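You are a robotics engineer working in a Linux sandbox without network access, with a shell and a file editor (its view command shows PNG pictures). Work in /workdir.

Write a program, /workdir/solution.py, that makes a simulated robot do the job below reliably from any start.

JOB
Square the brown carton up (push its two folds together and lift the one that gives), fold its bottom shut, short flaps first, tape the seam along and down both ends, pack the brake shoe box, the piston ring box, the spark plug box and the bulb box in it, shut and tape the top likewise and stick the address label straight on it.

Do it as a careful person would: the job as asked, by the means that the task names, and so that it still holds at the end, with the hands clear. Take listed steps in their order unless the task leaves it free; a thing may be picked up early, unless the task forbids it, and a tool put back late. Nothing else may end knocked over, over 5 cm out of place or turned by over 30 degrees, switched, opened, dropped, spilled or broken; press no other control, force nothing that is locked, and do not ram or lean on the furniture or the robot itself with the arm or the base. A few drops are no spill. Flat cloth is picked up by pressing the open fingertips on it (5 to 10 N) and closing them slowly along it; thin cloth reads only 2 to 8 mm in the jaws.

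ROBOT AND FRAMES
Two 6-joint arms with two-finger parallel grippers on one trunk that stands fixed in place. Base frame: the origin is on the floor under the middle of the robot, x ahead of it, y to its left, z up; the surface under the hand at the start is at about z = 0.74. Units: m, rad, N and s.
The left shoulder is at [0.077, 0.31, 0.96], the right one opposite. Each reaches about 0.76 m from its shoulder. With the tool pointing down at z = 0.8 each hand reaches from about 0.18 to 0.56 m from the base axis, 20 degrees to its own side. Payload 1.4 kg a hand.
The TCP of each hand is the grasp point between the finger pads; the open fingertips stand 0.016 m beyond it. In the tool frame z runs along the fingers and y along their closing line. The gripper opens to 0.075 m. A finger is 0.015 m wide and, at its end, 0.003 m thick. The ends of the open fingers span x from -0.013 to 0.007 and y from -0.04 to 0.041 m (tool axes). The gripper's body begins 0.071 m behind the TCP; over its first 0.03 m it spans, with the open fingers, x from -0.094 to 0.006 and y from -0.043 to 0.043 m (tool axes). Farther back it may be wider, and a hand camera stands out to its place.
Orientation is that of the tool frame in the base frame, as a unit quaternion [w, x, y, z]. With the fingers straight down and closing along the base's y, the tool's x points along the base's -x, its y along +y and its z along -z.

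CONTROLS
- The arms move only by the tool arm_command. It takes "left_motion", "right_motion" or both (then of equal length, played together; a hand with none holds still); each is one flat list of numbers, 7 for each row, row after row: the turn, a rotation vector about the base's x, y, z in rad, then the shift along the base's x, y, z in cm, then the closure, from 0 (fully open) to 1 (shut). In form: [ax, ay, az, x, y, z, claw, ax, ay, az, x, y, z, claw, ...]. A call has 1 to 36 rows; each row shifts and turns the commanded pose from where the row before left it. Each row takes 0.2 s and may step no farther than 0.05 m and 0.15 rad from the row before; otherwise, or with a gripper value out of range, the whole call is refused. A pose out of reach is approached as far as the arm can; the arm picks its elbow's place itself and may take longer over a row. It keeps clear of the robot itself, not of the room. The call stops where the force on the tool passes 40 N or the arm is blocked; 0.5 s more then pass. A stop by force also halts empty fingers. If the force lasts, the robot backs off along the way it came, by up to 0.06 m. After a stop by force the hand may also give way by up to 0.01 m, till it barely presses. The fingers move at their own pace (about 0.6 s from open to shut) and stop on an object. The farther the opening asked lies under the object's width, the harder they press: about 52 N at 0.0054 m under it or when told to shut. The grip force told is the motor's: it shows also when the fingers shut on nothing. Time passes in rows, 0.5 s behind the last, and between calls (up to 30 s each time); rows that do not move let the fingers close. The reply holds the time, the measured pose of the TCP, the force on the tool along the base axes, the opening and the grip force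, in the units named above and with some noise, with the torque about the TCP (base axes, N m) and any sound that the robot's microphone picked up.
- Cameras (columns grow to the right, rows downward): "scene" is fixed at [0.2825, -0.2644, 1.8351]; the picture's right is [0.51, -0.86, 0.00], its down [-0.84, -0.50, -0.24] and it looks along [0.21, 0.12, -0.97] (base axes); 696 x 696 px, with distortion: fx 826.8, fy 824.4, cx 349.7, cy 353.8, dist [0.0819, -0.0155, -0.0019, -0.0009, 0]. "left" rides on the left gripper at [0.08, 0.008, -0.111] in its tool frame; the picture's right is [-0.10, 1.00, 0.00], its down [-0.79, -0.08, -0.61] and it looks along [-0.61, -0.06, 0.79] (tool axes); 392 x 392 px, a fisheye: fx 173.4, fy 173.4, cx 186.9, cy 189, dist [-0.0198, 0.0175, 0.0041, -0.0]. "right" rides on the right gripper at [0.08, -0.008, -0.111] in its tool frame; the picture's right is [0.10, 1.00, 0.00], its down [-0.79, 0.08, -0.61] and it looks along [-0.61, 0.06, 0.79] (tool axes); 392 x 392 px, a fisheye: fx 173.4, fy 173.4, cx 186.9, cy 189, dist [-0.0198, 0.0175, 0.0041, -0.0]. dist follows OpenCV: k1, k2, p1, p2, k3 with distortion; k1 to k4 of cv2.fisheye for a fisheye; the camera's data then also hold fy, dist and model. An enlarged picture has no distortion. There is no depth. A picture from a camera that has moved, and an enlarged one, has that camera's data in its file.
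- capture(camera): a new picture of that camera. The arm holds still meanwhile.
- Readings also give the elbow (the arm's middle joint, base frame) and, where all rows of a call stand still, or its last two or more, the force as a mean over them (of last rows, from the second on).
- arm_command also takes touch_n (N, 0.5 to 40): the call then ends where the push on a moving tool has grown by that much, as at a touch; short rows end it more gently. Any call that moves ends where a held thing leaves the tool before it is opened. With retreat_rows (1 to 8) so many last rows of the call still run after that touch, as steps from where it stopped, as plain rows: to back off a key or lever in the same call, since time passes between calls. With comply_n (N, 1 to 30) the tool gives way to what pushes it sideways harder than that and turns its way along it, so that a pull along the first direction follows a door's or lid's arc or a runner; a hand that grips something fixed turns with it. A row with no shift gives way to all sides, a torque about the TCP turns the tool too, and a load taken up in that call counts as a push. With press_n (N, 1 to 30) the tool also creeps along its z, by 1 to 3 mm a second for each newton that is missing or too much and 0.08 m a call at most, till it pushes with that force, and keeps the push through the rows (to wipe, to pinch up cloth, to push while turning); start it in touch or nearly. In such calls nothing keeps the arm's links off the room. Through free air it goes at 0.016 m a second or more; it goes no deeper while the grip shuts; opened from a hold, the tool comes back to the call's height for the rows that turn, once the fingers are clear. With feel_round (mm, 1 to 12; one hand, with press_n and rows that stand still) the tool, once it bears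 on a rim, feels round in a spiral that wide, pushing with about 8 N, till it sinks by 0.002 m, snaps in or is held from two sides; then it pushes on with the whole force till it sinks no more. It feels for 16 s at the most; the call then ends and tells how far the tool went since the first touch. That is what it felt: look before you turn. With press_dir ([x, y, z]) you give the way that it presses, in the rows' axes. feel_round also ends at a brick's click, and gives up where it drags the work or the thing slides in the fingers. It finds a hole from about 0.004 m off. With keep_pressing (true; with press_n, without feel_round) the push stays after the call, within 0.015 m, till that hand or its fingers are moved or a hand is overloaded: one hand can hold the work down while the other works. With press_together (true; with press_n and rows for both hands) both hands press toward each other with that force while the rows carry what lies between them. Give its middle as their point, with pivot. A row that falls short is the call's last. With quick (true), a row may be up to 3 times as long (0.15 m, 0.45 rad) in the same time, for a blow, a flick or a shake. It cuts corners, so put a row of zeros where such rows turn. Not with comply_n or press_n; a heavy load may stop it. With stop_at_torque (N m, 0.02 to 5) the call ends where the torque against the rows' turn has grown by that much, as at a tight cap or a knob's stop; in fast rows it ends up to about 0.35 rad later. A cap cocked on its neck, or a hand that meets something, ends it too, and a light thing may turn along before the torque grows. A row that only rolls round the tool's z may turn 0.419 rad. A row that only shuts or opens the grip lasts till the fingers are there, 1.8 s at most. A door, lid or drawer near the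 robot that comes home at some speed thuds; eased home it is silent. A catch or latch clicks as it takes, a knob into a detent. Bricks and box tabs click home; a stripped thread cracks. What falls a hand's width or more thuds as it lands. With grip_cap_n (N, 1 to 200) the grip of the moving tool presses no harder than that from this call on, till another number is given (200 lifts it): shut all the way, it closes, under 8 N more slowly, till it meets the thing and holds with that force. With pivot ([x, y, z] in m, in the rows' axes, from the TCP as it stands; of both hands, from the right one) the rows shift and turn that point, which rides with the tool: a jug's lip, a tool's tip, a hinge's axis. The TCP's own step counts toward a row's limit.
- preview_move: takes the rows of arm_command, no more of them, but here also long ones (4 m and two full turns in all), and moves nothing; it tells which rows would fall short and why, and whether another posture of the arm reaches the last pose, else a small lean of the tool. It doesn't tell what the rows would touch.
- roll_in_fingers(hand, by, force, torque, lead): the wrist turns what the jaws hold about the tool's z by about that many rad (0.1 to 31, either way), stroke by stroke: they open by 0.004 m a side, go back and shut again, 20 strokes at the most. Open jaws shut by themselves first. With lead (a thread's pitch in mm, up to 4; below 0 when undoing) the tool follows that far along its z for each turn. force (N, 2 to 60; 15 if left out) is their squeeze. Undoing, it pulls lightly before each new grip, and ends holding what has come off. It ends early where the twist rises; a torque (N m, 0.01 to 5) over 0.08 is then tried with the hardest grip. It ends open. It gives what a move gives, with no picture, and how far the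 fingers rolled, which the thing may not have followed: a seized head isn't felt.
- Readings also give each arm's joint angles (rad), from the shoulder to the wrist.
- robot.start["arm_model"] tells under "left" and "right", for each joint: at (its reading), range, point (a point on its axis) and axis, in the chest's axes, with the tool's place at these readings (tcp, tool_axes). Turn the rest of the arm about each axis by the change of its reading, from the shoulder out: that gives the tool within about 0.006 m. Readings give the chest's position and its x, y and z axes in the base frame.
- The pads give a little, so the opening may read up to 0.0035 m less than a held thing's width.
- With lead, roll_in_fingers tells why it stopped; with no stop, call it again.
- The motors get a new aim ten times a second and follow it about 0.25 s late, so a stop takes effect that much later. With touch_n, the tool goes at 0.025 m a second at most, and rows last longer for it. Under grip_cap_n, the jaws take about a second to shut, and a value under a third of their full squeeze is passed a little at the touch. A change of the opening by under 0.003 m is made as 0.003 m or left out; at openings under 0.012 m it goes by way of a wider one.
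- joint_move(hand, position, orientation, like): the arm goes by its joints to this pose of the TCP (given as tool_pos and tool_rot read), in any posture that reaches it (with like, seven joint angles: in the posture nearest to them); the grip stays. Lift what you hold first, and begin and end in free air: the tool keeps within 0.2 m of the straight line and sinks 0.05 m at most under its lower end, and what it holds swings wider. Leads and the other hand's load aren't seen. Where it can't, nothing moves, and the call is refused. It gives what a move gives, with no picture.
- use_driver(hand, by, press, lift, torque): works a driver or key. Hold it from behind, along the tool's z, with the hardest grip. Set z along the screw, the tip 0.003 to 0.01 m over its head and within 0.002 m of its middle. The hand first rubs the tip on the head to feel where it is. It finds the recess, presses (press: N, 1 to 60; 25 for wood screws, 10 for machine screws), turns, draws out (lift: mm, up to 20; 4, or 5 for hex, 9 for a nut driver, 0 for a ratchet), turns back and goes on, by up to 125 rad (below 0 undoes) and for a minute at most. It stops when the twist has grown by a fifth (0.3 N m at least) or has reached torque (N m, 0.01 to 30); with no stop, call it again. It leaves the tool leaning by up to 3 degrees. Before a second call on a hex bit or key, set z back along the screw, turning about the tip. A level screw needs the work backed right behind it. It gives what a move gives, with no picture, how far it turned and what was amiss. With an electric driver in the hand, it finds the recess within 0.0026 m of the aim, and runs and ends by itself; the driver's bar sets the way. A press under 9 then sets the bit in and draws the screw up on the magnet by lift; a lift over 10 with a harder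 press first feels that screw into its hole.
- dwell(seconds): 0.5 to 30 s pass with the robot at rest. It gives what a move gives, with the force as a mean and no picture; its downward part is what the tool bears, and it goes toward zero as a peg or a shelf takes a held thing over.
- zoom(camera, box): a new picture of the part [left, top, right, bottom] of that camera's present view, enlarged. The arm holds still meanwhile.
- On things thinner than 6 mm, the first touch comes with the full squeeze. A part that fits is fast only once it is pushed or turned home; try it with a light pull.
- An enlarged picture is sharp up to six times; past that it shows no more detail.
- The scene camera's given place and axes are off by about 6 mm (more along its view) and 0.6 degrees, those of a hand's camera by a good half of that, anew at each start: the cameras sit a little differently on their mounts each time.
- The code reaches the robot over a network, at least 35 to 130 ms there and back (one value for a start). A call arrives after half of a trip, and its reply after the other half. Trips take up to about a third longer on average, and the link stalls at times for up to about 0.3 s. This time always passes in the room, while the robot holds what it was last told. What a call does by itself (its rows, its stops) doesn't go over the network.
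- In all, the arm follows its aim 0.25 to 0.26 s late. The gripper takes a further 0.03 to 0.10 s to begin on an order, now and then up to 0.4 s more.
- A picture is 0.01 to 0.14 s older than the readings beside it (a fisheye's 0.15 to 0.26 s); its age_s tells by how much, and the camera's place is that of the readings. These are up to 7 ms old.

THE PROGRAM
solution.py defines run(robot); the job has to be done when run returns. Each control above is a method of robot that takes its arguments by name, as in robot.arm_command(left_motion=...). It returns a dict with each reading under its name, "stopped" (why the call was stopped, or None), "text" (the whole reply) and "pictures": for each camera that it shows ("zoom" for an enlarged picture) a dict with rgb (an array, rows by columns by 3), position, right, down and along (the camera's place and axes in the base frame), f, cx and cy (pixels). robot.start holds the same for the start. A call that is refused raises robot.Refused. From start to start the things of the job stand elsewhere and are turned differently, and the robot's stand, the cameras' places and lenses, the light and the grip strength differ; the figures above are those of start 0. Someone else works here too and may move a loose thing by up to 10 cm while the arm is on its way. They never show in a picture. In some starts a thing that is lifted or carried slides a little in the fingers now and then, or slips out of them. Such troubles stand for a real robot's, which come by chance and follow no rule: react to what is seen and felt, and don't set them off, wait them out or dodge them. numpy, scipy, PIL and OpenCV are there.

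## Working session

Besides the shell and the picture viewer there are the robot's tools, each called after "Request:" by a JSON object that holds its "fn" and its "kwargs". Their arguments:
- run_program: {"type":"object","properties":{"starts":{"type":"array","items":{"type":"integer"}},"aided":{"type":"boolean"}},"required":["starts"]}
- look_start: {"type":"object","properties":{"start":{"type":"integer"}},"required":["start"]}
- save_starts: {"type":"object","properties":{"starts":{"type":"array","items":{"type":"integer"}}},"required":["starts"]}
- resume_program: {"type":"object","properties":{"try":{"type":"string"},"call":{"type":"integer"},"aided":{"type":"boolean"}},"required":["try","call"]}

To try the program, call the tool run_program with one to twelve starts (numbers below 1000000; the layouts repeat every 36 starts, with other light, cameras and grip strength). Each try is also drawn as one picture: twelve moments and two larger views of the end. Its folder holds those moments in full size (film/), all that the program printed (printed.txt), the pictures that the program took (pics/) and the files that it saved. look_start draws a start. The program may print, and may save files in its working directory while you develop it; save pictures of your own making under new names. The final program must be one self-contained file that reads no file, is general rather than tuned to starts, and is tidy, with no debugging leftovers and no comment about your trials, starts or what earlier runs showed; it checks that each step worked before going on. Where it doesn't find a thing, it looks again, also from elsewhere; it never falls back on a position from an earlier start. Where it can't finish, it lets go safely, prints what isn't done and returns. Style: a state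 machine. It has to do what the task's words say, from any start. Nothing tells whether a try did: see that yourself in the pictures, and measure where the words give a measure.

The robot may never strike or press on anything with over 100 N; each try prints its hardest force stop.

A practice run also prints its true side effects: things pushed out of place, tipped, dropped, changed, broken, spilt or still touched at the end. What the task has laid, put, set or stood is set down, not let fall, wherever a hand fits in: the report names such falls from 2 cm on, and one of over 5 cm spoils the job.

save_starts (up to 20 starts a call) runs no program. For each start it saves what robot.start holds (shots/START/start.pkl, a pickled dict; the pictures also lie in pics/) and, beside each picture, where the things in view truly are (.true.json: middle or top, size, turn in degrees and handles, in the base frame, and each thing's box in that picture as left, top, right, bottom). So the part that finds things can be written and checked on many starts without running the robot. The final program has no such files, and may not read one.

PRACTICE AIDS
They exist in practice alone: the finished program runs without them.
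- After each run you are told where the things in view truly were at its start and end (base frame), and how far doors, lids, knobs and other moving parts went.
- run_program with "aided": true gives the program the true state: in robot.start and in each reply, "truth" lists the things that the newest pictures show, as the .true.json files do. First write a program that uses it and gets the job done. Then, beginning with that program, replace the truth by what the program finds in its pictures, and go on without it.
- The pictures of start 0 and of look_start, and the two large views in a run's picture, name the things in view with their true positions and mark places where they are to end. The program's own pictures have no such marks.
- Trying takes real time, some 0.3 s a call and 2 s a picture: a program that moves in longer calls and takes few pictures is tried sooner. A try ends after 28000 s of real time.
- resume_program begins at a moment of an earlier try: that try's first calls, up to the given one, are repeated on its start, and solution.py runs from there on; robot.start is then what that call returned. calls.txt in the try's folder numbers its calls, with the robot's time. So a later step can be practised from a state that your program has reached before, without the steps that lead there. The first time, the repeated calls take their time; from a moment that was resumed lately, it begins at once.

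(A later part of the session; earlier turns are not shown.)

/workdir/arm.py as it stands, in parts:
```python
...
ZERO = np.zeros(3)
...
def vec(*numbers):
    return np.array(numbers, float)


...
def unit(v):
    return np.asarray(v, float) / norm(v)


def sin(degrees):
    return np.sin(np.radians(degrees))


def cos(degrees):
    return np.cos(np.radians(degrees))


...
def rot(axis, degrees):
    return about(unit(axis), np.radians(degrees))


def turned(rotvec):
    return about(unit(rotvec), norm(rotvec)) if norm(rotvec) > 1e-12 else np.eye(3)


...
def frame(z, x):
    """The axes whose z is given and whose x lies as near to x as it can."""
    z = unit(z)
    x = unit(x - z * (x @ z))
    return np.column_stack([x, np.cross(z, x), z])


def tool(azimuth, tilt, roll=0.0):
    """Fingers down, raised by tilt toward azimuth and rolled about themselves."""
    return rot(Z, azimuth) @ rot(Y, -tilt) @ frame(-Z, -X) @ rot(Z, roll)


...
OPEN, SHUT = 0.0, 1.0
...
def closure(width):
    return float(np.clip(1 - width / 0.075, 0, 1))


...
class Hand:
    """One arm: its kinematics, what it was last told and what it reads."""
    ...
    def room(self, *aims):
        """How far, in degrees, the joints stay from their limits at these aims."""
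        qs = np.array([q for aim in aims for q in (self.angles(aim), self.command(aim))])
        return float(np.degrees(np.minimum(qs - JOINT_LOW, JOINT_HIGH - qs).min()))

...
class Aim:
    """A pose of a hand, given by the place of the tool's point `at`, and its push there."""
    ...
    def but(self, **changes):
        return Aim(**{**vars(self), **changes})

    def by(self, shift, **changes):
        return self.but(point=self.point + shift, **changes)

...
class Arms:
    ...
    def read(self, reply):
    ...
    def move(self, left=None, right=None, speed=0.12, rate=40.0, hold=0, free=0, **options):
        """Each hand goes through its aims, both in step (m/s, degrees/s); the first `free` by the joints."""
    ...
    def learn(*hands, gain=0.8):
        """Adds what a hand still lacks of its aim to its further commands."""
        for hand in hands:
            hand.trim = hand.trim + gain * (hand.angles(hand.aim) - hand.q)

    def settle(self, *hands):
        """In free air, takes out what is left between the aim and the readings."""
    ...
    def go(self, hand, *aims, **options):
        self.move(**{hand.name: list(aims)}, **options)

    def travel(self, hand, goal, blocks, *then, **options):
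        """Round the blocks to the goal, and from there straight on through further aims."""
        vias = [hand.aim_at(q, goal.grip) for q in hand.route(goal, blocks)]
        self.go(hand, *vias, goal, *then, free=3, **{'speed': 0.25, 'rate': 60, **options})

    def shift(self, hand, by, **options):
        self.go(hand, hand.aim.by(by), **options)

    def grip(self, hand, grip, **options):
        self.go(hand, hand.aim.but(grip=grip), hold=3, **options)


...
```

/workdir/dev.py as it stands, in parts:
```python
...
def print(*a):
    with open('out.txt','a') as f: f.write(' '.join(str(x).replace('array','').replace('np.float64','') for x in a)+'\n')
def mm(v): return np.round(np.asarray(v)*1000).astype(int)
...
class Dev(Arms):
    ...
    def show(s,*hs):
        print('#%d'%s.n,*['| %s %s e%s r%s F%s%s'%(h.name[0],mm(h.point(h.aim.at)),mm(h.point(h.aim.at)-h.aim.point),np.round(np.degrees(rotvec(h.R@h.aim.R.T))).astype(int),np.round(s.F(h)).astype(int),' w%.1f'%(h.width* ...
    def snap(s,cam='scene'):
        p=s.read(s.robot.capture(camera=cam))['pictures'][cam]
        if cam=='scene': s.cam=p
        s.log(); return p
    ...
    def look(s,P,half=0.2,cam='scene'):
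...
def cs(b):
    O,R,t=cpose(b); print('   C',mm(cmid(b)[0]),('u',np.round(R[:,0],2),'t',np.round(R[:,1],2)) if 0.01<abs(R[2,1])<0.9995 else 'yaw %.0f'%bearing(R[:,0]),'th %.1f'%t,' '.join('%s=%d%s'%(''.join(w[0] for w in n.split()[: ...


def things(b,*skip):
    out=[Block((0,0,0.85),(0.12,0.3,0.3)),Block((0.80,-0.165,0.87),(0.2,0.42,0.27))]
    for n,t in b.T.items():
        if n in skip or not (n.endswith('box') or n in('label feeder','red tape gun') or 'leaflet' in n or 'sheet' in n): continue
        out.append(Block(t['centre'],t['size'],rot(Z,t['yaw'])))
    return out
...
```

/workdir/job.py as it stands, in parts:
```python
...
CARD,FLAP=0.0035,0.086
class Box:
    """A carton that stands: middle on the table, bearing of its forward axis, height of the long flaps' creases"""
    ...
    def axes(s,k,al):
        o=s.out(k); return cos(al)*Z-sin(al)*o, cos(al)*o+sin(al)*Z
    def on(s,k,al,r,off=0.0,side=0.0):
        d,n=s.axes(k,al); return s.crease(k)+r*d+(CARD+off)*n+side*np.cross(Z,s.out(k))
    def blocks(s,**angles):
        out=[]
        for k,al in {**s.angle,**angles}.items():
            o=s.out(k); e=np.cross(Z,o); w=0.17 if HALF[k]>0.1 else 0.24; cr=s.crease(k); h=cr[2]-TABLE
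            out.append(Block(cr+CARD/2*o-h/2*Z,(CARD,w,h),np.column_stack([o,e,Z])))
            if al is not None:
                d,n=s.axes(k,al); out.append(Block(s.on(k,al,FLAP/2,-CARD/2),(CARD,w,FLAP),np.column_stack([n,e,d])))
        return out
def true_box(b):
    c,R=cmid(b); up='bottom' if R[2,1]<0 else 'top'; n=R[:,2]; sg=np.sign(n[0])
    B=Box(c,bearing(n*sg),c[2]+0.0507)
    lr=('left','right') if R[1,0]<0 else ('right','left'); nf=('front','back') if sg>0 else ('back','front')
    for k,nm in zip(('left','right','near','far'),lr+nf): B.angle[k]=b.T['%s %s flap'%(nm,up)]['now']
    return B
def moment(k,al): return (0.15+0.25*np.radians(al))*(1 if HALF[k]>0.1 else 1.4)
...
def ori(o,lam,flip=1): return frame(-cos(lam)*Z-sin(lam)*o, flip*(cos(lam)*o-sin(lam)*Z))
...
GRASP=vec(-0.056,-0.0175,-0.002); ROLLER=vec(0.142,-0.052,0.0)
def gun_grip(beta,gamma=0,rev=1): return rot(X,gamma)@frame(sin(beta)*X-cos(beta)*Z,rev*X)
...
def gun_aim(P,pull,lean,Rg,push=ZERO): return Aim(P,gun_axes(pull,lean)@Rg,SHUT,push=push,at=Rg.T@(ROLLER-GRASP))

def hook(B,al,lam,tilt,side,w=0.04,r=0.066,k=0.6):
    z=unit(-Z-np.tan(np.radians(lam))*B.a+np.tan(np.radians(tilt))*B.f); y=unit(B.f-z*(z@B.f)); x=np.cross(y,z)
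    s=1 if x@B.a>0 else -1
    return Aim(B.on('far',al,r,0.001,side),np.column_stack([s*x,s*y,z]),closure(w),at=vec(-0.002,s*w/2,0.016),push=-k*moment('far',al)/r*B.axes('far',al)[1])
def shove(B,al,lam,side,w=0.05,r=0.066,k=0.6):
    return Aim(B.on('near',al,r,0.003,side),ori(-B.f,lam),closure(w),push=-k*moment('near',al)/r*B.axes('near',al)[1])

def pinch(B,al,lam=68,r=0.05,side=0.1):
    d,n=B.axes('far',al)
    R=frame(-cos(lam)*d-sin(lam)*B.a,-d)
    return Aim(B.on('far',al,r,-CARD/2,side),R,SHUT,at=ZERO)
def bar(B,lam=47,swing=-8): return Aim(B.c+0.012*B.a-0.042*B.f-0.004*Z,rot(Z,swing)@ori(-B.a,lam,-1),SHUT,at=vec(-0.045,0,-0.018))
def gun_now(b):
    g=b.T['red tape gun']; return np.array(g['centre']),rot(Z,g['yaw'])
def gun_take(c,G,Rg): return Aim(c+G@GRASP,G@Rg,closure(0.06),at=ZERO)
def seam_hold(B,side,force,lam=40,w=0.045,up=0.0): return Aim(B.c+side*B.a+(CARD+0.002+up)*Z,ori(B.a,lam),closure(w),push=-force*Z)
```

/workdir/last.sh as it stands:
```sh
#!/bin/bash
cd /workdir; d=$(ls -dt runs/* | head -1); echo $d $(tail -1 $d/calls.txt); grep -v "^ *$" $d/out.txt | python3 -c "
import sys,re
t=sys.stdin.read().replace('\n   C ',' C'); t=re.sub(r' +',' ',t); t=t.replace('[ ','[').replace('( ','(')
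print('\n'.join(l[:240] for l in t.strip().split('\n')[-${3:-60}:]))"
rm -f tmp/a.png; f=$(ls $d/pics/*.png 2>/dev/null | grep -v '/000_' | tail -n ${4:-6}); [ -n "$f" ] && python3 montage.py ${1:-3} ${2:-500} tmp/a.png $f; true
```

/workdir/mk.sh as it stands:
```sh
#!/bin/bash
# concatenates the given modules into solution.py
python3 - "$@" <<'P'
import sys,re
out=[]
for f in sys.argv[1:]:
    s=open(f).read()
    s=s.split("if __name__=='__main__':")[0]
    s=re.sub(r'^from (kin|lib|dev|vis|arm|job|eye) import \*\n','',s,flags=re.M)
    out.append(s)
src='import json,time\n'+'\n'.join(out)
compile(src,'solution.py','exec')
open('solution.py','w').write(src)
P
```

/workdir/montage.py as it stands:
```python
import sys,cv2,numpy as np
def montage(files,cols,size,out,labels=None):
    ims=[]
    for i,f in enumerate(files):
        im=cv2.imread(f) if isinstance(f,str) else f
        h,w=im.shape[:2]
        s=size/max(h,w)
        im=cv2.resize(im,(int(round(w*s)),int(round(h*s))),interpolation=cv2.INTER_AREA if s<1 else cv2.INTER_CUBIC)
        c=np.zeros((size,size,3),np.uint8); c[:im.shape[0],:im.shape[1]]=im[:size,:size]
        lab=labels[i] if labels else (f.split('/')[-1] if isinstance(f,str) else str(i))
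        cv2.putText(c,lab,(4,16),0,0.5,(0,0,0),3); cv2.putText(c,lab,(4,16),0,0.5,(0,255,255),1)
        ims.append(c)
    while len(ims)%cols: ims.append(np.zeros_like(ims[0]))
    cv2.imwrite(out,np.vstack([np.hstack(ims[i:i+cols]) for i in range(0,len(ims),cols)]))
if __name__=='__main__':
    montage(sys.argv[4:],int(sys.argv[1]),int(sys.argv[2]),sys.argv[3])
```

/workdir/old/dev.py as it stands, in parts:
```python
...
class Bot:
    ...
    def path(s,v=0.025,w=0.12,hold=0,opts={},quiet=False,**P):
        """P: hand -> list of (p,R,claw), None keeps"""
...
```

```bash
cd /workdir; ./last.sh 2 500 60 2
```

```text
runs/042_start20 106 349.4 s capture
resumed 041_start20 85 dt -0.20 d 0.010
#86 | r [340 -147 1031] e[3 1 -2] r[1 -1 0] F[-1 -2 -1]
#87 | r [293 -209 987] e[-5 0 -8] r[0 3 -1] F[1 -2 2] w49.6 C[375 -138 880] ('u', ([0.43, -0.9 , -0. ]), 't', ([0.04, 0.02, -1. ])) th 87.8 bb=59 ft=-2? lb=86 rb=89 
#88 | r [323 -195 983] e[-5 -1 -10] r[0 2 0] F[-4 -3 -2] w49.6 C[389 -127 880] ('u', ([0.49, -0.87, -0.01]), 't', ([0.03, 0.02, -1. ])) th 87.9 bb=60 fb=4 ft=-2? lb=86 rb=89 
#89 | r [339 -189 972] e[-8 -4 -12] r[-1 2 0] F[-6 -4 -2] w49.6 C[398 -117 880] yaw -58 th 87.9 bb=61 fb=7 ft=-2? lb=87 rb=89 
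#90 | r [350 -186 953] e[-12 -8 -14] r[-2 3 0] F[-7 -5 -2] w49.6 C[407 -107 880] yaw -56 th 87.9 bb=63 fb=8 ft=-1 lb=87 rb=89 
#91 | r [356 -181 940] e[-14 -7 -9] r[-2 3 0] F[-8 -6 0] w49.6 C[413 -101 879] yaw -54 th 88.0 bb=64 fb=9 ft=-2 lb=87 rb=89 
#92 | r [358 -179 931] e[-14 -7 -5] r[-2 3 0] F[-11 -6 4] w49.6 C[416 -98 879] yaw -54 th 88.0 bb=64 fb=13 ft=-3 lb=87 rb=89 
#93 | l [387 4 934] e[21 34 -11] r[1 2 9] F[7 3 1] w2.8 C[416 -95 879] yaw -54 th 89.4 bb=77 fb=13 ft=-3 lb=88 rb=89 
#94 | l [376 -28 971] e[3 -1 12] r[-1 -3 0] F[-1 -1 -2] w24.8
#95 | l [347 25 976] e[1 -1 7] r[-1 -1 0] F[1 -3 0] w24.8 C[441 -73 877] yaw -40 th 87.9 bb=38 lb=83 rb=88 
#96 | l [437 15 1012] e[2 1 1] r[0 -1 0] F[-4 4 -3] w45.0 C[441 -73 877] yaw -40 th 87.9 bb=38 lb=83 rb=88 
#97 | l [418 3 982] e[-10 -3 0] r[0 2 -1] F[2 2 5] w45.0 C[440 -73 876] yaw -40 th 87.8 bb=40 fb=2 lb=83 rb=88 
#98 | l [422 0 974] e[2 3 3] r[0 0 0] F[0 3 8] w45.0 C[440 -73 876] yaw -40 th 87.7 bb=44 fb=2 lb=84 rb=88 
#99 | l [423 -6 963] e[11 7 10] r[1 -3 1] F[1 5 11] w45.0 C[440 -73 876] yaw -40 th 87.7 bb=52 fb=2 lb=85 rb=88 
#100 | l [400 -32 926] e[5 2 -8] r[2 -1 1] F[0 2 15] w45.0 C[440 -74 876] yaw -40 th 87.8 bb=90 fb=2 lb=90 rb=90 
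#101 | r [376 -171 992] e[4 1 7] r[0 -2 0] F[1 0 -2] w49.6 C[440 -73 876] yaw -40 th 87.8 bb=90 lb=90 rb=90 
#102 | r [345 -523 920] e[-5 -3 0] r[-1 1 -1] F[-3 2 -3] C[440 -74 876] yaw -40 th 87.7 bb=90 lb=90 rb=90 
{'name': 'red tape gun', 'centre': [0.484, -0.596, 0.769], 'size': [0.307, 0.125, 0.058], 'yaw': 10.0, 'tilt': 0, 'foot_top_z': [0.74, 0.798], 'handles': [[0.395, -0.629, 0.769]]}
```

View /workdir/tmp/a.png

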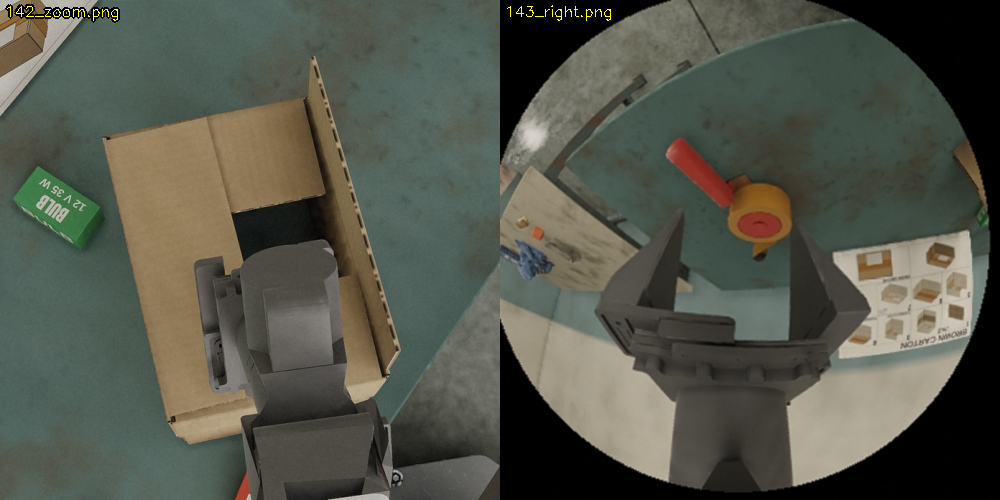

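```bash
cd /workdir; python3 - <<'E'
s=open('job.py').read()
a=s.index('def pinch(B'); c=s.index('def gun_now')
s=s[:a]+'''def pinch(B,al,lam=68,r=0.05,side=0.1,k='near'):
    d,n=B.axes(k,al)
    R=frame(-cos(lam)*d-sin(lam)*B.a,-d)
    return Aim(B.on(k,al,r,-CARD/2)+side*B.a,R,SHUT,at=ZERO)
def bar(B,lam=44,swing=-5,f=0.035): return Aim(B.c+0.012*B.a+f*B.f-0.003*Z,rot(Z,swing)@ori(-B.a,lam,-1),SHUT,at=vec(-0.045,0,-0.018))
'''+s[c:]
open('job.py','w').write(s)
E
cat > tmp/t.py <<'E'
import sys; sys.path.insert(0,'/workdir')
from job import *
import builtins; print=builtins.print
L,R=Hand('left'),Hand('right'); L.other,R.other=R,L
for top in (0.927,0.845):
  for xy in ((0.36,-0.12),(0.42,-0.12)):
   for yaw in (-10,15,22,30):
    B=Box(xy,yaw,top); print(top,xy,yaw, 'bar',[round(R.room(bar(B,swing=sw).by(dz*Z))) for sw in (0,-8) for dz in (0,0.06)],'pinch',[[round(L.room(pinch(B,al,lam))) for al in (0,50,74)] for lam in (55,68,80)])
for gx,gy,yaw in ((0.484,-0.596,10),(0.384,-0.696,25),(0.384,-0.696,3),(0.534,-0.55,3),(0.534,-0.55,25),(0.534,-0.696,10),(0.384,-0.55,3)):
    c=vec(gx,gy,0.769); print(c,yaw,[(d,round(R.room(gun_take(c,rot(Z,yaw+d),gun_grip(18,-5))))) for d in (0,30,60,90)],'normal',[round(R.room(gun_take(c,rot(Z,yaw+d),gun_grip(10,0,-1)))) for d in (0,30,60,90)])
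E
python3 tmp/t.py
```

```text
0.927 (0.36, -0.12) -10 bar [-5, -5, -15, -15] pinch [[42, -5, -54], [30, 12, -15], [21, 8, 4]]
0.927 (0.36, -0.12) 15 bar [27, 21, 15, 15] pinch [[48, 28, 12], [34, 33, 23], [23, 29, 13]]
0.927 (0.36, -0.12) 22 bar [26, 14, 24, 24] pinch [[48, 35, 20], [34, 35, 25], [23, 25, 9]]
0.927 (0.36, -0.12) 30 bar [17, 5, 27, 15] pinch [[51, 43, 31], [37, 30, 19], [26, 22, 6]]
0.927 (0.42, -0.12) -10 bar [-2, -2, -13, -13] pinch [[39, -32, -57], [26, 1, -48], [16, 6, 1]]
0.927 (0.42, -0.12) 15 bar [24, 12, 19, 19] pinch [[56, 25, 10], [42, 28, 19], [32, 35, 21]]
0.927 (0.42, -0.12) 22 bar [15, 2, 27, 14] pinch [[56, 31, 16], [41, 37, 28], [31, 32, 16]]
0.927 (0.42, -0.12) 30 bar [5, -9, 16, 4] pinch [[57, 40, 26], [42, 41, 26], [32, 29, 12]]
0.845 (0.36, -0.12) -10 bar [-5, -5, -15, -15] pinch [[42, 10, -45], [30, 12, -4], [21, 8, 4]]
0.845 (0.36, -0.12) 15 bar [27, 27, 15, 15] pinch [[36, 28, 12], [24, 33, 15], [16, 7, -6]]
0.845 (0.36, -0.12) 22 bar [35, 30, 24, 24] pinch [[36, 35, 20], [24, 29, 5], [15, 2, -12]]
0.845 (0.36, -0.12) 30 bar [32, 22, 34, 31] pinch [[39, 36, 18], [27, 22, -3], [16, -2, -17]]
0.845 (0.42, -0.12) -10 bar [-2, -2, -13, -13] pinch [[39, -23, -49], [26, 12, -39], [16, 6, 1]]
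0.845 (0.42, -0.12) 15 bar [30, 28, 19, 19] pinch [[45, 25, 10], [33, 28, 19], [22, 17, 5]]
0.845 (0.42, -0.12) 22 bar [30, 19, 28, 28] pinch [[44, 31, 16], [32, 37, 17], [19, 11, -1]]
0.845 (0.42, -0.12) 30 bar [20, 9, 31, 21] pinch [[46, 40, 26], [33, 30, 8], [19, 7, -6]]
[ 0.484 -0.596  0.769] 10 [(0, -3), (30, 30), (60, -4), (90, -4)] normal [35, 20, -4, -19]
[ 0.384 -0.696  0.769] 25 [(0, 31), (30, -4), (60, -4), (90, -7)] normal [22, -4, -20, -47]
[ 0.384 -0.696  0.769] 3 [(0, 7), (30, 25), (60, -4), (90, -4)] normal [33, 16, -4, -27]
[ 0.534 -0.55   0.769] 3 [(0, -21), (30, 14), (60, -4), (90, -4)] normal [35, 14, -4, -6]
[ 0.534 -0.55   0.769] 25 [(0, 5), (30, -4), (60, -4), (90, -4)] normal [23, -4, -4, -26]
[ 0.534 -0.696  0.769] 10 [(0, 0), (30, -4), (60, -4), (90, -4)] normal [-4, -4, -4, -23]
[ 0.384 -0.55   0.769] 3 [(0, -3), (30, 30), (60, 34), (90, -4)] normal [57, 41, 12, -16]
```

```bash
cd /workdir; cat > exp.py <<'E'
from job import *
@guard
def run(b):
    b.quiet=True; B=true_box(b); L,R=b.hands
    b.move(L.aim.by(0.07*Z+0.03*Y),R.aim.by(0.07*Z-0.03*Y))
    b.travel(R,Aim(vec(0.3,-0.45,1.0),tool(0,30),SHUT),things(b)+B.blocks())
    B2=Box((0.38,-0.14),21,B.c[2]); a,c=pinch(B,0,63),pinch(B2,0,63); g=a.but(grip=closure(0.04))
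    b.travel(L,g.by(-0.06*g.R[:,2]),things(b)+B.blocks(),g,speed=0.15); b.grip(L,SHUT)
    b.go(L,a.by(0.005*Z),c.by(0.005*Z),c,speed=0.08,rate=30); cs(b); B=B2; B.angle.update(left=76,right=76); b.quiet=False
    b.travel(R,bar(B).by(0.06*Z),things(b)+B.blocks()); b.go(R,bar(B).but(push=-2*Z),speed=0.04); cs(b)
    def P(al): return pinch(B,al,63).but(push=-3*Z,twist=0.6*moment('far',al)*B.a)
    b.go(L,P(15),P(35),P(55),rate=25); cs(b)
    b.go(R,R.aim.by(0.1*Z,push=ZERO)); b.go(L,P(72),rate=25); cs(b); B.angle.update(near=72,left=90,right=90)
    s=shove(B,72,35,0.015,r=0.06)
    b.travel(R,s.by(0.04*Z,push=ZERO),things(b)+B.blocks()); b.go(R,s,speed=0.04); cs(b)
    b.go(L,L.aim.by(0.004*Z,push=ZERO,twist=ZERO,grip=closure(0.016)),hold=2); b.shift(L,-0.07*L.aim.R[:,2]); cs(b)
    b.go(R,shove(B,90,35,0.015,r=0.06).but(push=-18*Z),speed=0.04); cs(b); B.angle.update(near=90)
    l=[hook(B,al,40,np.interp(al,[0,70],[15,0]),0.065,0.045,0.063,0.9) for al in (0,15,30,45,60,75)]
    b.travel(L,l[0].by(0.015*B.f+0.045*Z,push=ZERO),things(b)+B.blocks(),l[0].by(0.012*B.f,push=ZERO))
    for x in l[1:]: b.go(L,x,speed=0.05); cs(b); b.learn(L)
    L.trim*=0; b.go(L,seam_hold(B,0.065,14),speed=0.04); cs(b)
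    b.go(R,R.aim.by(0.05*Z,push=ZERO)); cs(b)
    b.travel(R,Aim(vec(0.35,-0.52,0.92),tool(-30,20),OPEN),things(b)+B.blocks(left=None,right=None,near=90,far=90)); cs(b); b.look(B.c,0.2)
E
./mk.sh arm.py dev.py job.py exp.py
```

```text
(no output)
```

Request:
{"fn": "resume_program", "kwargs": {"try": "039_start20", "call": 73, "aided": true}}

```text
start 20: the program ran to its end; ended at 342 s after 25 calls; force stops 0; side effects: spares carton front bottom is still touched; picture: runs/043_start20/film.png
truly, at the start (base frame, m): brown carton middle [0.45, -0.165, 0.742], turned -90.0 degrees; brake shoe box middle [0.313, 0.063, 0.758], turned -77.0 degrees; brown carton inside top [0.405, -0.165, 0.828], turned -90.0 degrees; piston ring box middle [0.407, 0.212, 0.75], turned 168.0 degrees; spark plug box middle [0.509, 0.239, 0.752], turned 155.0 degrees; bulb box middle [0.638, -0.043, 0.759], turned 2.0 degrees; address label middle [0.635, 0.15, 0.815], turned -90.0 degrees; brown carton front bottom flap middle [0.356, -0.165, 0.742], turned to 0.0 degrees (shut 90.0, open 0.0); brown carton left bottom flap middle [0.36, -0.13, 0.749], turned to 0.0 degrees (shut 90.0, open 0.0); brown carton left wall middle [0.45, -0.13, 0.749], turned to 2.0 degrees (shut 90.0, open 0.0); brown carton back bottom flap middle [0.356, -0.335, 0.752], turned to 0.0 degrees (shut 90.0, open 0.0); brown carton back wall middle [0.45, -0.335, 0.752], turned to 178.0 degrees (shut 90.0, open 0.0); brown carton left top flap middle [0.54, -0.13, 0.749], turned to 0.0 degrees (shut 90.0, open 0.0); brown carton front top flap middle [0.544, -0.165, 0.742], turned to 0.0 degrees (shut 90.0, open 0.0); brown carton back top flap middle [0.544, -0.335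, 0.752], turned to 0.0 degrees (shut 90.0, open 0.0); label feeder middle [0.661, 0.15, 0.777], turned -90.0 degrees
truly, at the end (base frame, m): brown carton middle [0.281, -0.163, 0.876], turned -72.0 degrees; brake shoe box middle [0.313, 0.063, 0.758], turned -77.0 degrees; brown carton inside top [0.364, -0.136, 0.921], turned -72.0 degrees; piston ring box middle [0.407, 0.212, 0.75], turned 168.0 degrees; spark plug box middle [0.509, 0.239, 0.752], turned 155.0 degrees; bulb box middle [0.638, -0.043, 0.759], turned 2.0 degrees; address label middle [0.635, 0.15, 0.815], turned -90.0 degrees; brown carton left bottom flap middle [0.338, -0.065, 0.923], turned to 90.0 degrees (shut 90.0, open 0.0); brown carton left wall middle [0.327, -0.023, 0.876], turned to 87.8 degrees (shut 90.0, open 0.0); brown carton front bottom flap middle [0.322, -0.15, 0.926], turned to 90.3 degrees (shut 90.0, open 0.0); brown carton back bottom flap middle [0.454, -0.113, 0.97], turned to -8.7 degrees (shut 90.0, open 0.0); brown carton back wall middle [0.448, -0.114, 0.876], turned to 92.2 degrees (shut 90.0, open 0.0); brown carton right bottom flap middle [0.391, -0.213, 0.923], turned to 90.2 degrees (shut 90.0, open 0.0); brown carton left top flap middle [0.327, -0.023, 0.786], turned to 0.6 degrees (shut 90.0, open 0.0); brown carton back top flap middle [0.451, -0.114, 0.783], turned to -3.2 degrees (shut 90.0, open 0.0); brown carton front top flap middle [0.287, -0.161, 0.782], turned to 7.8 degrees (shut 90.0, open 0.0)
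truly, parts that move: brown carton front bottom flap turns from 90 (shut) to 0 (open) degrees: 0 at the start, -4.7 to 90.3 on the way, 90.3 at the end; brown carton left bottom flap turns from 90 (shut) to 0 (open) degrees: 0 at the start, 0 to 90.5 on the way, 90 at the end; brown carton left wall turns from 90 (shut) to 0 (open) degrees: 2 at the start, 2 to 88.7 on the way, 87.8 at the end; brown carton back bottom flap turns from 90 (shut) to 0 (open) degrees: 0 at the start, -13.6 to 0.4 on the way, -8.7 at the end; brown carton back wall turns from 90 (shut) to 0 (open) degrees: 178 at the start, 91.3 to 178 on the way, 92.2 at the end; brown carton left top flap turns from 90 (shut) to 0 (open) degrees: 0 at the start, 0 to 0.6 on the way, 0.6 at the end; brown carton front top flap turns from 90 (shut) to 0 (open) degrees: 0 at the start, -0.5 to 7.8 on the way, 7.8 at the end; brown carton back top flap turns from 90 (shut) to 0 (open) degrees: 0 at the start, -3.4 to 2.7 on the way, -3.2 at the end
```

```bash
cd /workdir; ./last.sh 1 500 60 1
```

```text
runs/043_start20 98 342.4 s zoom
resumed 039_start20 72 dt 0.00 d 0.002 C[366 -151 877] yaw -74 th 87.7 fb=-3 lb=76 rb=76 
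#78 | r [413 -119 997] e[5 -3 13] r[1 -4 0] F[-3 -3 3]
#79 | r [423 -112 930] e[14 4 6] r[2 -6 1] F[0 -1 6] C[379 -142 877] yaw -71 th 87.9 bb=-12 bt=2 fb=-4 lb=84 rb=93 
#80 | l [310 -65 960] e[8 -3 3] r[1 -1 2] F[3 -4 6] w2.8 C[378 -141 876] yaw -71 th 87.7 bb=-11 bt=2 fb=48 lb=90 rb=96 
#81 | r [411 -116 1023] e[3 0 -1] r[0 -1 0] F[1 -1 -2]
#82 | l [314 -61 948] e[6 0 4] r[0 0 2] F[2 -1 5] w2.5 C[370 -140 880] yaw -73 th 88.7 bb=-9 fb=66 ft=2 lb=88 rb=87 
#83 | r [355 -163 995] e[-2 2 3] r[1 0 0] F[3 0 3] w49.6
#84 | r [355 -167 949] e[-3 -3 -3] r[-1 1 0] F[-1 -2 10] w49.6 C[374 -138 877] yaw -71 th 87.7 bb=-9 fb=69 lb=89 rb=87 
#85 | l [309 -57 945] e[1 3 -3] r[1 2 1] F[-1 0 -4] w15.5
#86 | l [319 8 960] e[5 -1 2] r[0 0 1] F[3 -3 -1] w15.5 C[377 -135 876] yaw -72 th 87.7 bb=-9 fb=69 lb=89 rb=87 
#87 | r [354 -170 922] e[-8 -7 -12] r[-2 2 0] F[0 0 18] w49.6 C[372 -136 876] yaw -72 th 87.7 bb=-9 fb=90 ft=2 lb=90 rb=90 
#88 | l [455 -44 1009] e[3 -1 19] r[-2 -1 1] F[3 -2 5] w44.6
#89 | l [402 -65 987] e[-23 -12 -2] r[-1 3 -3] F[2 -2 2] w44.6 C[373 -136 876] yaw -72 th 87.7 bb=-8 fb=90 ft=2 lb=90 rb=90 
#90 | l [395 -59 971] e[-16 0 -13] r[1 4 -1] F[2 -2 2] w44.6 C[373 -136 876] yaw -72 th 87.7 bb=-8 fb=90 ft=2 lb=90 rb=90 
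#91 | l [386 -52 954] e[-11 12 -21] r[3 4 0] F[3 -2 2] w44.6 C[373 -136 876] yaw -72 th 87.7 bb=-8 fb=90 ft=2 lb=90 rb=90 
#92 | l [383 -54 944] e[-4 13 -19] r[3 2 1] F[2 -2 1] w44.6 C[373 -136 876] yaw -72 th 87.7 bb=-8 fb=90 ft=2 lb=90 rb=90 
#93 | l [383 -58 934] e[3 13 -13] r[3 1 2] F[-1 0 2] w44.6 C[373 -136 876] yaw -72 th 87.7 bb=-8 fb=90 ft=2 lb=90 rb=90 
#94 | l [360 -64 927] e[3 15 -6] r[3 0 2] F[2 4 19] w44.3 C[373 -136 876] yaw -72 th 87.7 bb=-8 fb=90 ft=2 lb=90 rb=90 
#95 | r [362 -162 986] e[0 0 2] r[0 0 0] F[0 -1 -2] w49.6 C[365 -139 876] yaw -72 th 87.8 bb=-8 bt=-3 fb=90 ft=2? lb=90 rb=90 
#96 | r [347 -520 917] e[-3 0 -3] r[0 0 0] F[-4 2 -2] C[365 -139 876] yaw -72 th 87.8 bb=-8 bt=-3 fb=90 ft=7 lb=90 rb=90
```

View /workdir/tmp/a.png

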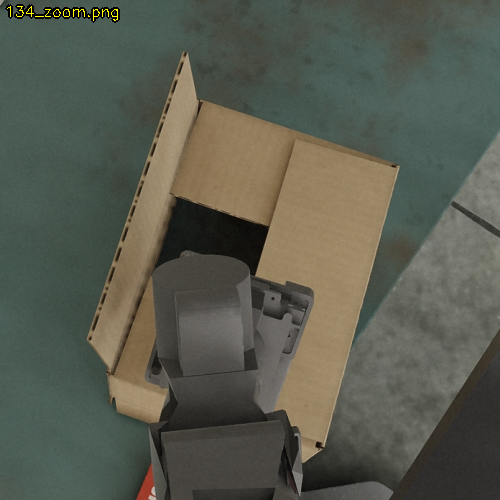

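```bash
cd /workdir; cat >> job.py <<'E'
def gun_weight(h,Rg,on=True): h.load=(3.5*on,Rg.T@(vec(0.03,0,0)-GRASP))
def take_gun(b,Rg,blocks):
    R=b.right; a=gun_take(*gun_now(b),Rg); b.travel(R,a.by(0.06*Z),blocks); b.settle(R); b.go(R,a,speed=0.06); b.settle(R); b.grip(R,SHUT); gun_weight(R,Rg); R.trim*=0
    b.shift(R,0.05*Z)
def lay_gun(b,c,G,Rg):
    R=b.right; a=gun_take(c,G,Rg).but(grip=SHUT); b.go(R,a.by(0.04*Z)); b.settle(R); b.go(R,a,speed=0.04); gun_weight(R,Rg,False); b.go(R,a,hold=1); b.grip(R,closure(0.06)); R.trim*=0; b.shift(R,0.07*Z)
def gun_true(b,Rg):
    g=b.T['red tape gun']; G=b.right.R@Rg.T
    a=unit(G@[-.093,-.018,0]); t=unit(np.array(g['handles'][0])-g['centre']); G=turned(np.cross(a,t))@G
    return np.array(g['centre']),G
def gs(b,B,Rg):
    c,G=gun_true(b,Rg); p=c+G@ROLLER-B.c-CARD*Z
    print('   roller a,f,z',mm([p@B.a,p@B.f,p[2]]),'lean %.0f'%(48-np.degrees(np.arctan2(-G[2,0],-G[:,0]@B.a))),'' if 'red tape gun' in b.seen else '(old)')
E
cat > exp.py <<'E'
from job import *
@guard
def run(b):
    B=true_box(b); L,R=b.hands; b.quiet=True
    l=[hook(B,al,40,np.interp(al,[0,70],[15,0]),0.065,w,0.063,0.9) for al,w in ((0,0.075),(15,0.06),(30,0.045),(45,0.045),(60,0.045),(75,0.045))]
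    b.travel(L,l[0].by(0.04*B.f+0.05*Z,push=ZERO),things(b)+B.blocks(),l[0].by(0.04*B.f,push=ZERO)); b.quiet=False
    for x in l[1:]: b.go(L,x,speed=0.05); cs(b); b.learn(L)
    L.trim*=0; b.go(L,seam_hold(B,0.065,14),speed=0.04); cs(b)
    b.go(R,R.aim.by(0.05*Z,push=ZERO)); cs(b); bl=things(b,'red tape gun')+B.blocks(left=None,right=None,near=90,far=90); b.quiet=True
    b.travel(R,Aim(vec(0.35,-0.52,0.92),tool(-30,20),OPEN),bl); b.snap('right')
    Rg=gun_grip(10,0,-1); take_gun(b,Rg,bl); G=rot(Z,42); lay_gun(b,vec(0.37,-0.53,0.767)-G@GRASP,G,Rg); b.snap('right'); print(b.T['red tape gun'])
    Rg=gun_grip(18,-5); take_gun(b,Rg,bl); b.show(R); b.shift(R,0.15*Z); cs(b)
    b.go(R,R.aim); b.look(B.c,0.2); b.snap('right')
E
./mk.sh arm.py dev.py job.py exp.py
```

```text
(no output)
```

Request:
{"fn": "resume_program", "kwargs": {"try": "043_start20", "call": 88, "aided": true}}

```text
start 20: the program ran to its end; ended at 378 s after 33 calls; force stops 0; side effects: spares carton back bottom is still touched; spares carton front bottom is still touched; spares gun is still touched; picture: runs/044_start20/film.png
truly, at the start (base frame, m): brown carton middle [0.45, -0.165, 0.742], turned -90.0 degrees; brake shoe box middle [0.313, 0.063, 0.758], turned -77.0 degrees; brown carton inside top [0.405, -0.165, 0.828], turned -90.0 degrees; piston ring box middle [0.407, 0.212, 0.75], turned 168.0 degrees; spark plug box middle [0.509, 0.239, 0.752], turned 155.0 degrees; bulb box middle [0.638, -0.043, 0.759], turned 2.0 degrees; address label middle [0.635, 0.15, 0.815], turned -90.0 degrees; brown carton front bottom flap middle [0.356, -0.165, 0.742], turned to 0.0 degrees (shut 90.0, open 0.0); brown carton left bottom flap middle [0.36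, -0.13, 0.749], turned to 0.0 degrees (shut 90.0, open 0.0); brown carton left wall middle [0.45, -0.13, 0.749], turned to 2.0 degrees (shut 90.0, open 0.0); brown carton back bottom flap middle [0.356, -0.335, 0.752], turned to 0.0 degrees (shut 90.0, open 0.0); brown carton back wall middle [0.45, -0.335, 0.752], turned to 178.0 degrees (shut 90.0, open 0.0); brown carton left top flap middle [0.54, -0.13, 0.749], turned to 0.0 degrees (shut 90.0, open 0.0); brown carton front top flap middle [0.544, -0.165, 0.742], turned to 0.0 degrees (shut 90.0, open 0.0); brown carton back top flap middle [0.544, -0.335, 0.752], turned to 0.0 degrees (shut 90.0, open 0.0); label feeder middle [0.661, 0.15, 0.777], turned -90.0 degrees
truly, at the end (base frame, m): brown carton middle [0.283, -0.163, 0.876], turned -69.0 degrees; brake shoe box middle [0.313, 0.063, 0.758], turned -77.0 degrees; brown carton inside top [0.364, -0.133, 0.921], turned -69.0 degrees; piston ring box middle [0.407, 0.212, 0.75], turned 168.0 degrees; spark plug box middle [0.509, 0.239, 0.752], turned 155.0 degrees; bulb box middle [0.638, -0.043, 0.759], turned 2.0 degrees; address label middle [0.635, 0.15, 0.815], turned -90.0 degrees; brown carton left bottom flap middle [0.335, -0.062, 0.923], turned to 90.0 degrees (shut 90.0, open 0.0); brown carton left wall middle [0.321, -0.021, 0.876], turned to 88.0 degrees (shut 90.0, open 0.0); brown carton back bottom flap middle [0.406, -0.122, 0.927], turned to 89.3 degrees (shut 90.0, open 0.0); brown carton front bottom flap middle [0.323, -0.148, 0.926], turned to 90.3 degrees (shut 90.0, open 0.0); red tape gun middle [0.393, -0.483, 0.964], turned 48.0 degrees; brown carton back wall middle [0.447, -0.107, 0.876], turned to 92.0 degrees (shut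 90.0, open 0.0); brown carton right bottom flap middle [0.394, -0.208, 0.923], turned to 90.0 degrees (shut 90.0, open 0.0); brown carton left top flap middle [0.322, -0.022, 0.786], turned to 0.5 degrees (shut 90.0, open 0.0); brown carton back top flap middle [0.447, -0.107, 0.783], turned to 0.1 degrees (shut 90.0, open 0.0)
truly, parts that move: brown carton front bottom flap turns from 90 (shut) to 0 (open) degrees: 0 at the start, -4.7 to 90.3 on the way, 90.3 at the end; brown carton left bottom flap turns from 90 (shut) to 0 (open) degrees: 0 at the start, 0 to 90.5 on the way, 90 at the end; brown carton left wall turns from 90 (shut) to 0 (open) degrees: 2 at the start, 2 to 88.7 on the way, 88 at the end; brown carton back bottom flap turns from 90 (shut) to 0 (open) degrees: 0 at the start, -12.6 to 90.2 on the way, 89.3 at the end; brown carton back wall turns from 90 (shut) to 0 (open) degrees: 178 at the start, 91.3 to 178 on the way, 92 at the end; brown carton left top flap turns from 90 (shut) to 0 (open) degrees: 0 at the start, 0 to 0.6 on the way, 0.5 at the end; brown carton front top flap turns from 90 (shut) to 0 (open) degrees: 0 at the start, -0.5 to 11.8 on the way, 7.3 at the end; brown carton back top flap turns from 90 (shut) to 0 (open) degrees: 0 at the start, -1.1 to 2.7 on the way, 0.1 at the end
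```

```bash
cd /workdir; ./last.sh 2 500 60 2
```

```text
runs/044_start20 121 377.6 s capture
resumed 043_start20 87 dt 0.00 d 0.001
#89 | l [422 -53 981] e[0 -1 -8] r[0 1 -1] F[10 -3 2] w60.1 C[370 -137 876] yaw -72 th 87.7 bb=12 fb=90 ft=4 lb=90 rb=90 
#90 | l [409 -52 980] e[3 4 -4] r[1 0 1] F[9 -3 1] w45.6 C[364 -137 876] yaw -70 th 87.7 bb=16 fb=90 ft=9 lb=90 rb=90 
#91 | l [401 -53 978] e[8 8 4] r[1 -1 2] F[10 0 5] w45.6 C[362 -136 876] yaw -69 th 87.7 bb=19 fb=90 ft=11 lb=90 rb=90 
#92 | l [383 -59 967] e[0 5 5] r[0 0 1] F[7 1 4] w45.6 C[361 -136 876] yaw -69 th 87.7 bb=41 fb=90 ft=11 lb=90 rb=90 
#93 | l [365 -64 929] e[-11 2 -18] r[2 3 0] F[4 0 6] w45.3 C[361 -136 876] yaw -69 th 87.7 bb=86 fb=90 ft=11 lb=90 rb=90 
#94 | l [345 -69 925] e[-7 5 -7] r[1 2 0] F[2 2 17] w45.3 C[361 -136 876] yaw -69 th 87.7 bb=90 fb=90 ft=11 lb=90 rb=90 
#95 | r [360 -162 985] e[-2 1 2] r[0 0 0] F[0 -1 -2] w49.6 C[362 -136 876] yaw -69 th 87.8 bb=90 fb=90 ft=11 lb=90 rb=90 
{'name': 'red tape gun', 'centre': [0.403, -0.488, 0.769], 'size': [0.307, 0.125, 0.058], 'yaw': 45.0, 'tilt': 0, 'foot_top_z': [0.74, 0.798], 'handles': [[0.349, -0.566, 0.769]]}
#116 | r [375 -541 815] e[-1 -1 -2] r[-1 -1 0] F[0 0 -6] w21.7 C[365 -135 876] yaw -69 th 88.0 bb=89 fb=90 ft=7 lb=90 rb=90
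```

View /workdir/tmp/a.png

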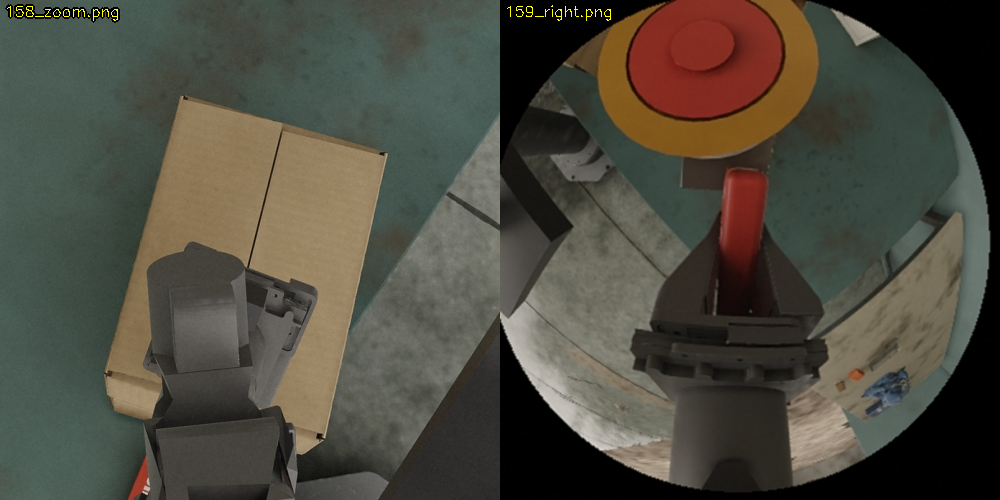

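```bash
cd /workdir; cat >> job.py <<'E'
def gun_balls(Rg): return np.array([[*(Rg.T@(p-GRASP)),r] for p,r in ((vec(0.037,0.008,0),0.058),(ROLLER,0.025),(vec(0.1,-0.03,0),0.03),(vec(-0.13,-0.018,0),0.016))])
def roll_at(B,Rg,a,z,lean,fa=0,fz=0): return gun_aim(B.c+a*B.a+(CARD+z)*Z,B.a,lean,Rg,push=fa*B.a+fz*Z)
def tapes(b): print('   ',[(n,{k:v for k,v in b.T[n].items() if k!='name'}) for n in b.seen if 'tape' in n and 'gun' not in n] or '')
E
cat > exp.py <<'E'
from job import *
@guard
def run(b):
    b.snap(); B=true_box(b); L,R=b.hands; Rg=gun_grip(18,-5); R.carried=gun_balls(Rg); bl=things(b,'red tape gun')+B.blocks(left=None,right=None,near=90,far=90)
    A=lambda *a,**k: roll_at(B,Rg,*a,**k)
    b.travel(R,A(-0.17,-0.045,-55),bl); b.settle(R); gs(b,B,Rg)
    for x in (A(-0.14,-0.045,-55),A(-0.135,-0.045,-55,fa=4),A(-0.135,-0.025,-55,fa=4),A(-0.135,0,-52,fa=4),A(-0.131,0.009,-45,fa=3,fz=-4),A(-0.12,0.012,-35,fz=-7),A(-0.08,0.012,-25,fz=-7),A(-0.04,0.012,-25,fz=-7)):
        b.go(R,x,speed=0.04,rate=20); gs(b,B,Rg)
    cs(b); b.look(B.c-0.08*B.a,0.12); tapes(b); b.look(B.c-0.08*B.a,0.12,'left')
E
./mk.sh arm.py dev.py job.py exp.py
```

```text
(no output)
```

Request:
{"fn": "resume_program", "kwargs": {"try": "044_start20", "call": 121, "aided": true}}

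```text
start 20: the program ran to its end; ended at 397 s after 13 calls; force stops 0; side effects: spares carton back bottom is still touched; spares carton front bottom is still touched; spares gun is still touched; picture: runs/045_start20/film.png
truly, at the start (base frame, m): brown carton middle [0.45, -0.165, 0.742], turned -90.0 degrees; brake shoe box middle [0.313, 0.063, 0.758], turned -77.0 degrees; brown carton inside top [0.405, -0.165, 0.828], turned -90.0 degrees; piston ring box middle [0.407, 0.212, 0.75], turned 168.0 degrees; spark plug box middle [0.509, 0.239, 0.752], turned 155.0 degrees; bulb box middle [0.638, -0.043, 0.759], turned 2.0 degrees; address label middle [0.635, 0.15, 0.815], turned -90.0 degrees; brown carton front bottom flap middle [0.356, -0.165, 0.742], turned to 0.0 degrees (shut 90.0, open 0.0); brown carton left bottom flap middle [0.36, -0.13, 0.749], turned to 0.0 degrees (shut 90.0, open 0.0); brown carton left wall middle [0.45, -0.13, 0.749], turned to 2.0 degrees (shut 90.0, open 0.0); brown carton back bottom flap middle [0.356, -0.335, 0.752], turned to 0.0 degrees (shut 90.0, open 0.0); brown carton back wall middle [0.45, -0.335, 0.752], turned to 178.0 degrees (shut 90.0, open 0.0); brown carton left top flap middle [0.54, -0.13, 0.749], turned to 0.0 degrees (shut 90.0, open 0.0); brown carton front top flap middle [0.544, -0.165, 0.742], turned to 0.0 degrees (shut 90.0, open 0.0); brown carton back top flap middle [0.544, -0.335, 0.752], turned to 0.0 degrees (shut 90.0, open 0.0); label feeder middle [0.661, 0.15, 0.777], turned -90.0 degrees
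truly, at the end (base frame, m): brown carton middle [0.283, -0.163, 0.876], turned -69.0 degrees; brake shoe box middle [0.313, 0.063, 0.758], turned -77.0 degrees; brown carton inside top [0.364, -0.133, 0.921], turned -69.0 degrees; piston ring box middle [0.407, 0.212, 0.75], turned 168.0 degrees; spark plug box middle [0.509, 0.239, 0.752], turned 155.0 degrees; bulb box middle [0.638, -0.043, 0.759], turned 2.0 degrees; address label middle [0.635, 0.15, 0.815], turned -90.0 degrees; brown carton left bottom flap middle [0.336, -0.062, 0.923], turned to 90.0 degrees (shut 90.0, open 0.0); brown carton left wall middle [0.322, -0.021, 0.876], turned to 88.0 degrees (shut 90.0, open 0.0); brown carton back bottom flap middle [0.407, -0.122, 0.928], turned to 89.2 degrees (shut 90.0, open 0.0); brown carton front bottom flap middle [0.323, -0.148, 0.927], turned to 90.3 degrees (shut 90.0, open 0.0); red tape gun middle [0.369, -0.237, 1.063], turned -87.0 degrees; brown carton back wall middle [0.447, -0.107, 0.876], turned to 92.0 degrees (shut 90.0, open 0.0); brown carton right bottom flap middle [0.394, -0.208, 0.923], turned to 90.0 degrees (shut 90.0, open 0.0); brown carton left top flap middle [0.322, -0.022, 0.786], turned to 0.5 degrees (shut 90.0, open 0.0); brown carton front top flap middle [0.288, -0.162, 0.782], turned to 6.7 degrees (shut 90.0, open 0.0)
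truly, parts that move: brown carton front bottom flap turns from 90 (shut) to 0 (open) degrees: 0 at the start, 0 to 90.3 on the way, 90.3 at the end; brown carton left bottom flap turns from 90 (shut) to 0 (open) degrees: 0 at the start, 0 to 90 on the way, 90 at the end; brown carton left wall turns from 90 (shut) to 0 (open) degrees: 2 at the start, 2 to 88 on the way, 88 at the end; brown carton back bottom flap turns from 90 (shut) to 0 (open) degrees: 0 at the start, -9.9 to 90.2 on the way, 89.2 at the end; brown carton back wall turns from 90 (shut) to 0 (open) degrees: 178 at the start, 92 to 178 on the way, 92 at the end; brown carton left top flap turns from 90 (shut) to 0 (open) degrees: 0 at the start, 0 to 0.6 on the way, 0.5 at the end; brown carton front top flap turns from 90 (shut) to 0 (open) degrees: 0 at the start, 0 to 11.8 on the way, 6.7 at the end; brown carton back top flap turns from 90 (shut) to 0 (open) degrees: 0 at the start, -2.2 to 2.2 on the way, 0.1 at the end
```

```bash
cd /workdir; ./last.sh 2 500 60 2
```

```text
runs/045_start20 134 397.2 s zoom
resumed 044_start20 118 dt -0.20 d 0.004
#120 | r [418 -289 884] e[-7 4 -1] r[1 2 -1] F[2 -4 -1] w21.7
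#121 | r [423 -293 881] e[-3 0 -4] r[0 0 1] F[-3 1 -5] w21.7
 roller a,f,z [-179 -6 -54] lean -52 
#122 | r [413 -265 886] e[-1 1 1] r[0 -1 1] F[3 -3 -2] w21.7
 roller a,f,z [-152 -4 -48] lean -51 
#123 | r [404 -248 887] e[-9 13 2] r[2 1 2] F[5 -5 -1] w21.7
 roller a,f,z [-135 -4 -48] lean -53 
#124 | r [403 -248 904] e[-10 13 -2] r[2 1 2] F[1 -4 -8] w21.7
 roller a,f,z [-134 -6 -32] lean -53 
#125 | r [402 -247 932] e[-11 14 2] r[2 1 2] F[1 -3 -6] w21.7
 roller a,f,z [-132 -6 -2] lean -51 
#126 | r [397 -246 933] e[-14 12 -7] r[1 2 2] F[0 -2 -3] w21.7
 roller a,f,z [-130 -10 1] lean -43 
#127 | r [377 -258 910] e[-31 -11 -32] r[-2 6 1] F[3 -3 -2] w21.7
 roller a,f,z [-132 -36 -18] lean -32 
#128 | r [361 -264 906] e[-32 -55 -36] r[-10 7 -1] F[4 -3 -2] w21.7
 roller a,f,z [-131 -52 -16] lean -15 
#129 | r [353 -264 907] e[-26 -92 -36] r[-16 6 -3] F[1 -10 -8] w22.0
 roller a,f,z [-131 -60 -13] lean -8 C[365 -135 876] yaw -69 th 88.0 bb=89 fb=90 ft=6 lb=90 rb=90
```

View /workdir/tmp/a.png

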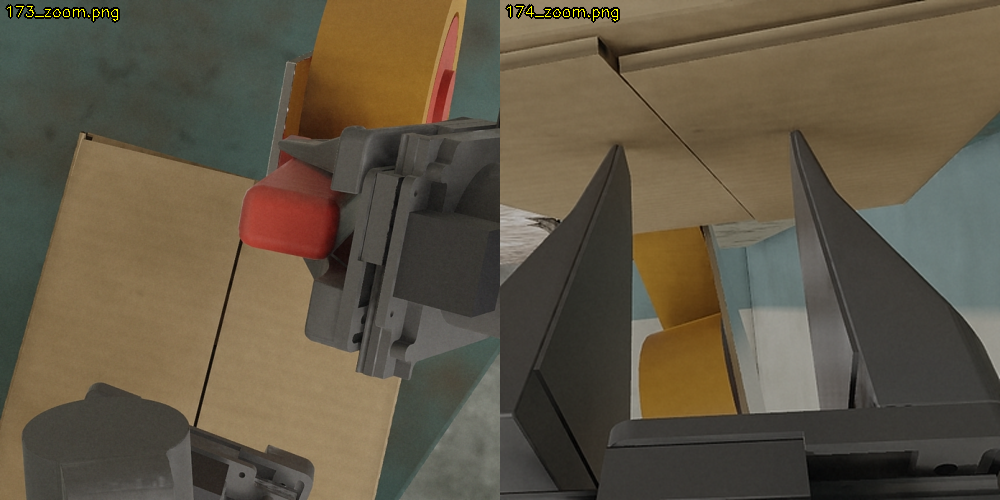

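```bash
cd /workdir; cat > exp.py <<'E'
from job import *
@guard
def run(b):
    B=true_box(b); L,R=b.hands; Rg=gun_grip(18,-5)
    A=lambda a,z,*r,**k: roll_at(B,Rg,a+0.012,z+0.004,*r,**k).by(0.004*B.f)
    for x in (A(-0.133,0.012,-48,fa=3),A(-0.115,0.016,-40),A(-0.105,0.012,-32,fz=-7),A(-0.07,0.012,-25,fz=-7),A(-0.03,0.012,-25,fz=-7)):
        b.go(R,x,speed=0.04,rate=20); gs(b,B,Rg)
    cs(b); b.look(B.c-0.08*B.a,0.12); tapes(b); b.look(B.c-0.08*B.a,0.12,'left')
E
./mk.sh arm.py dev.py job.py exp.py
```

```text
(no output)
```

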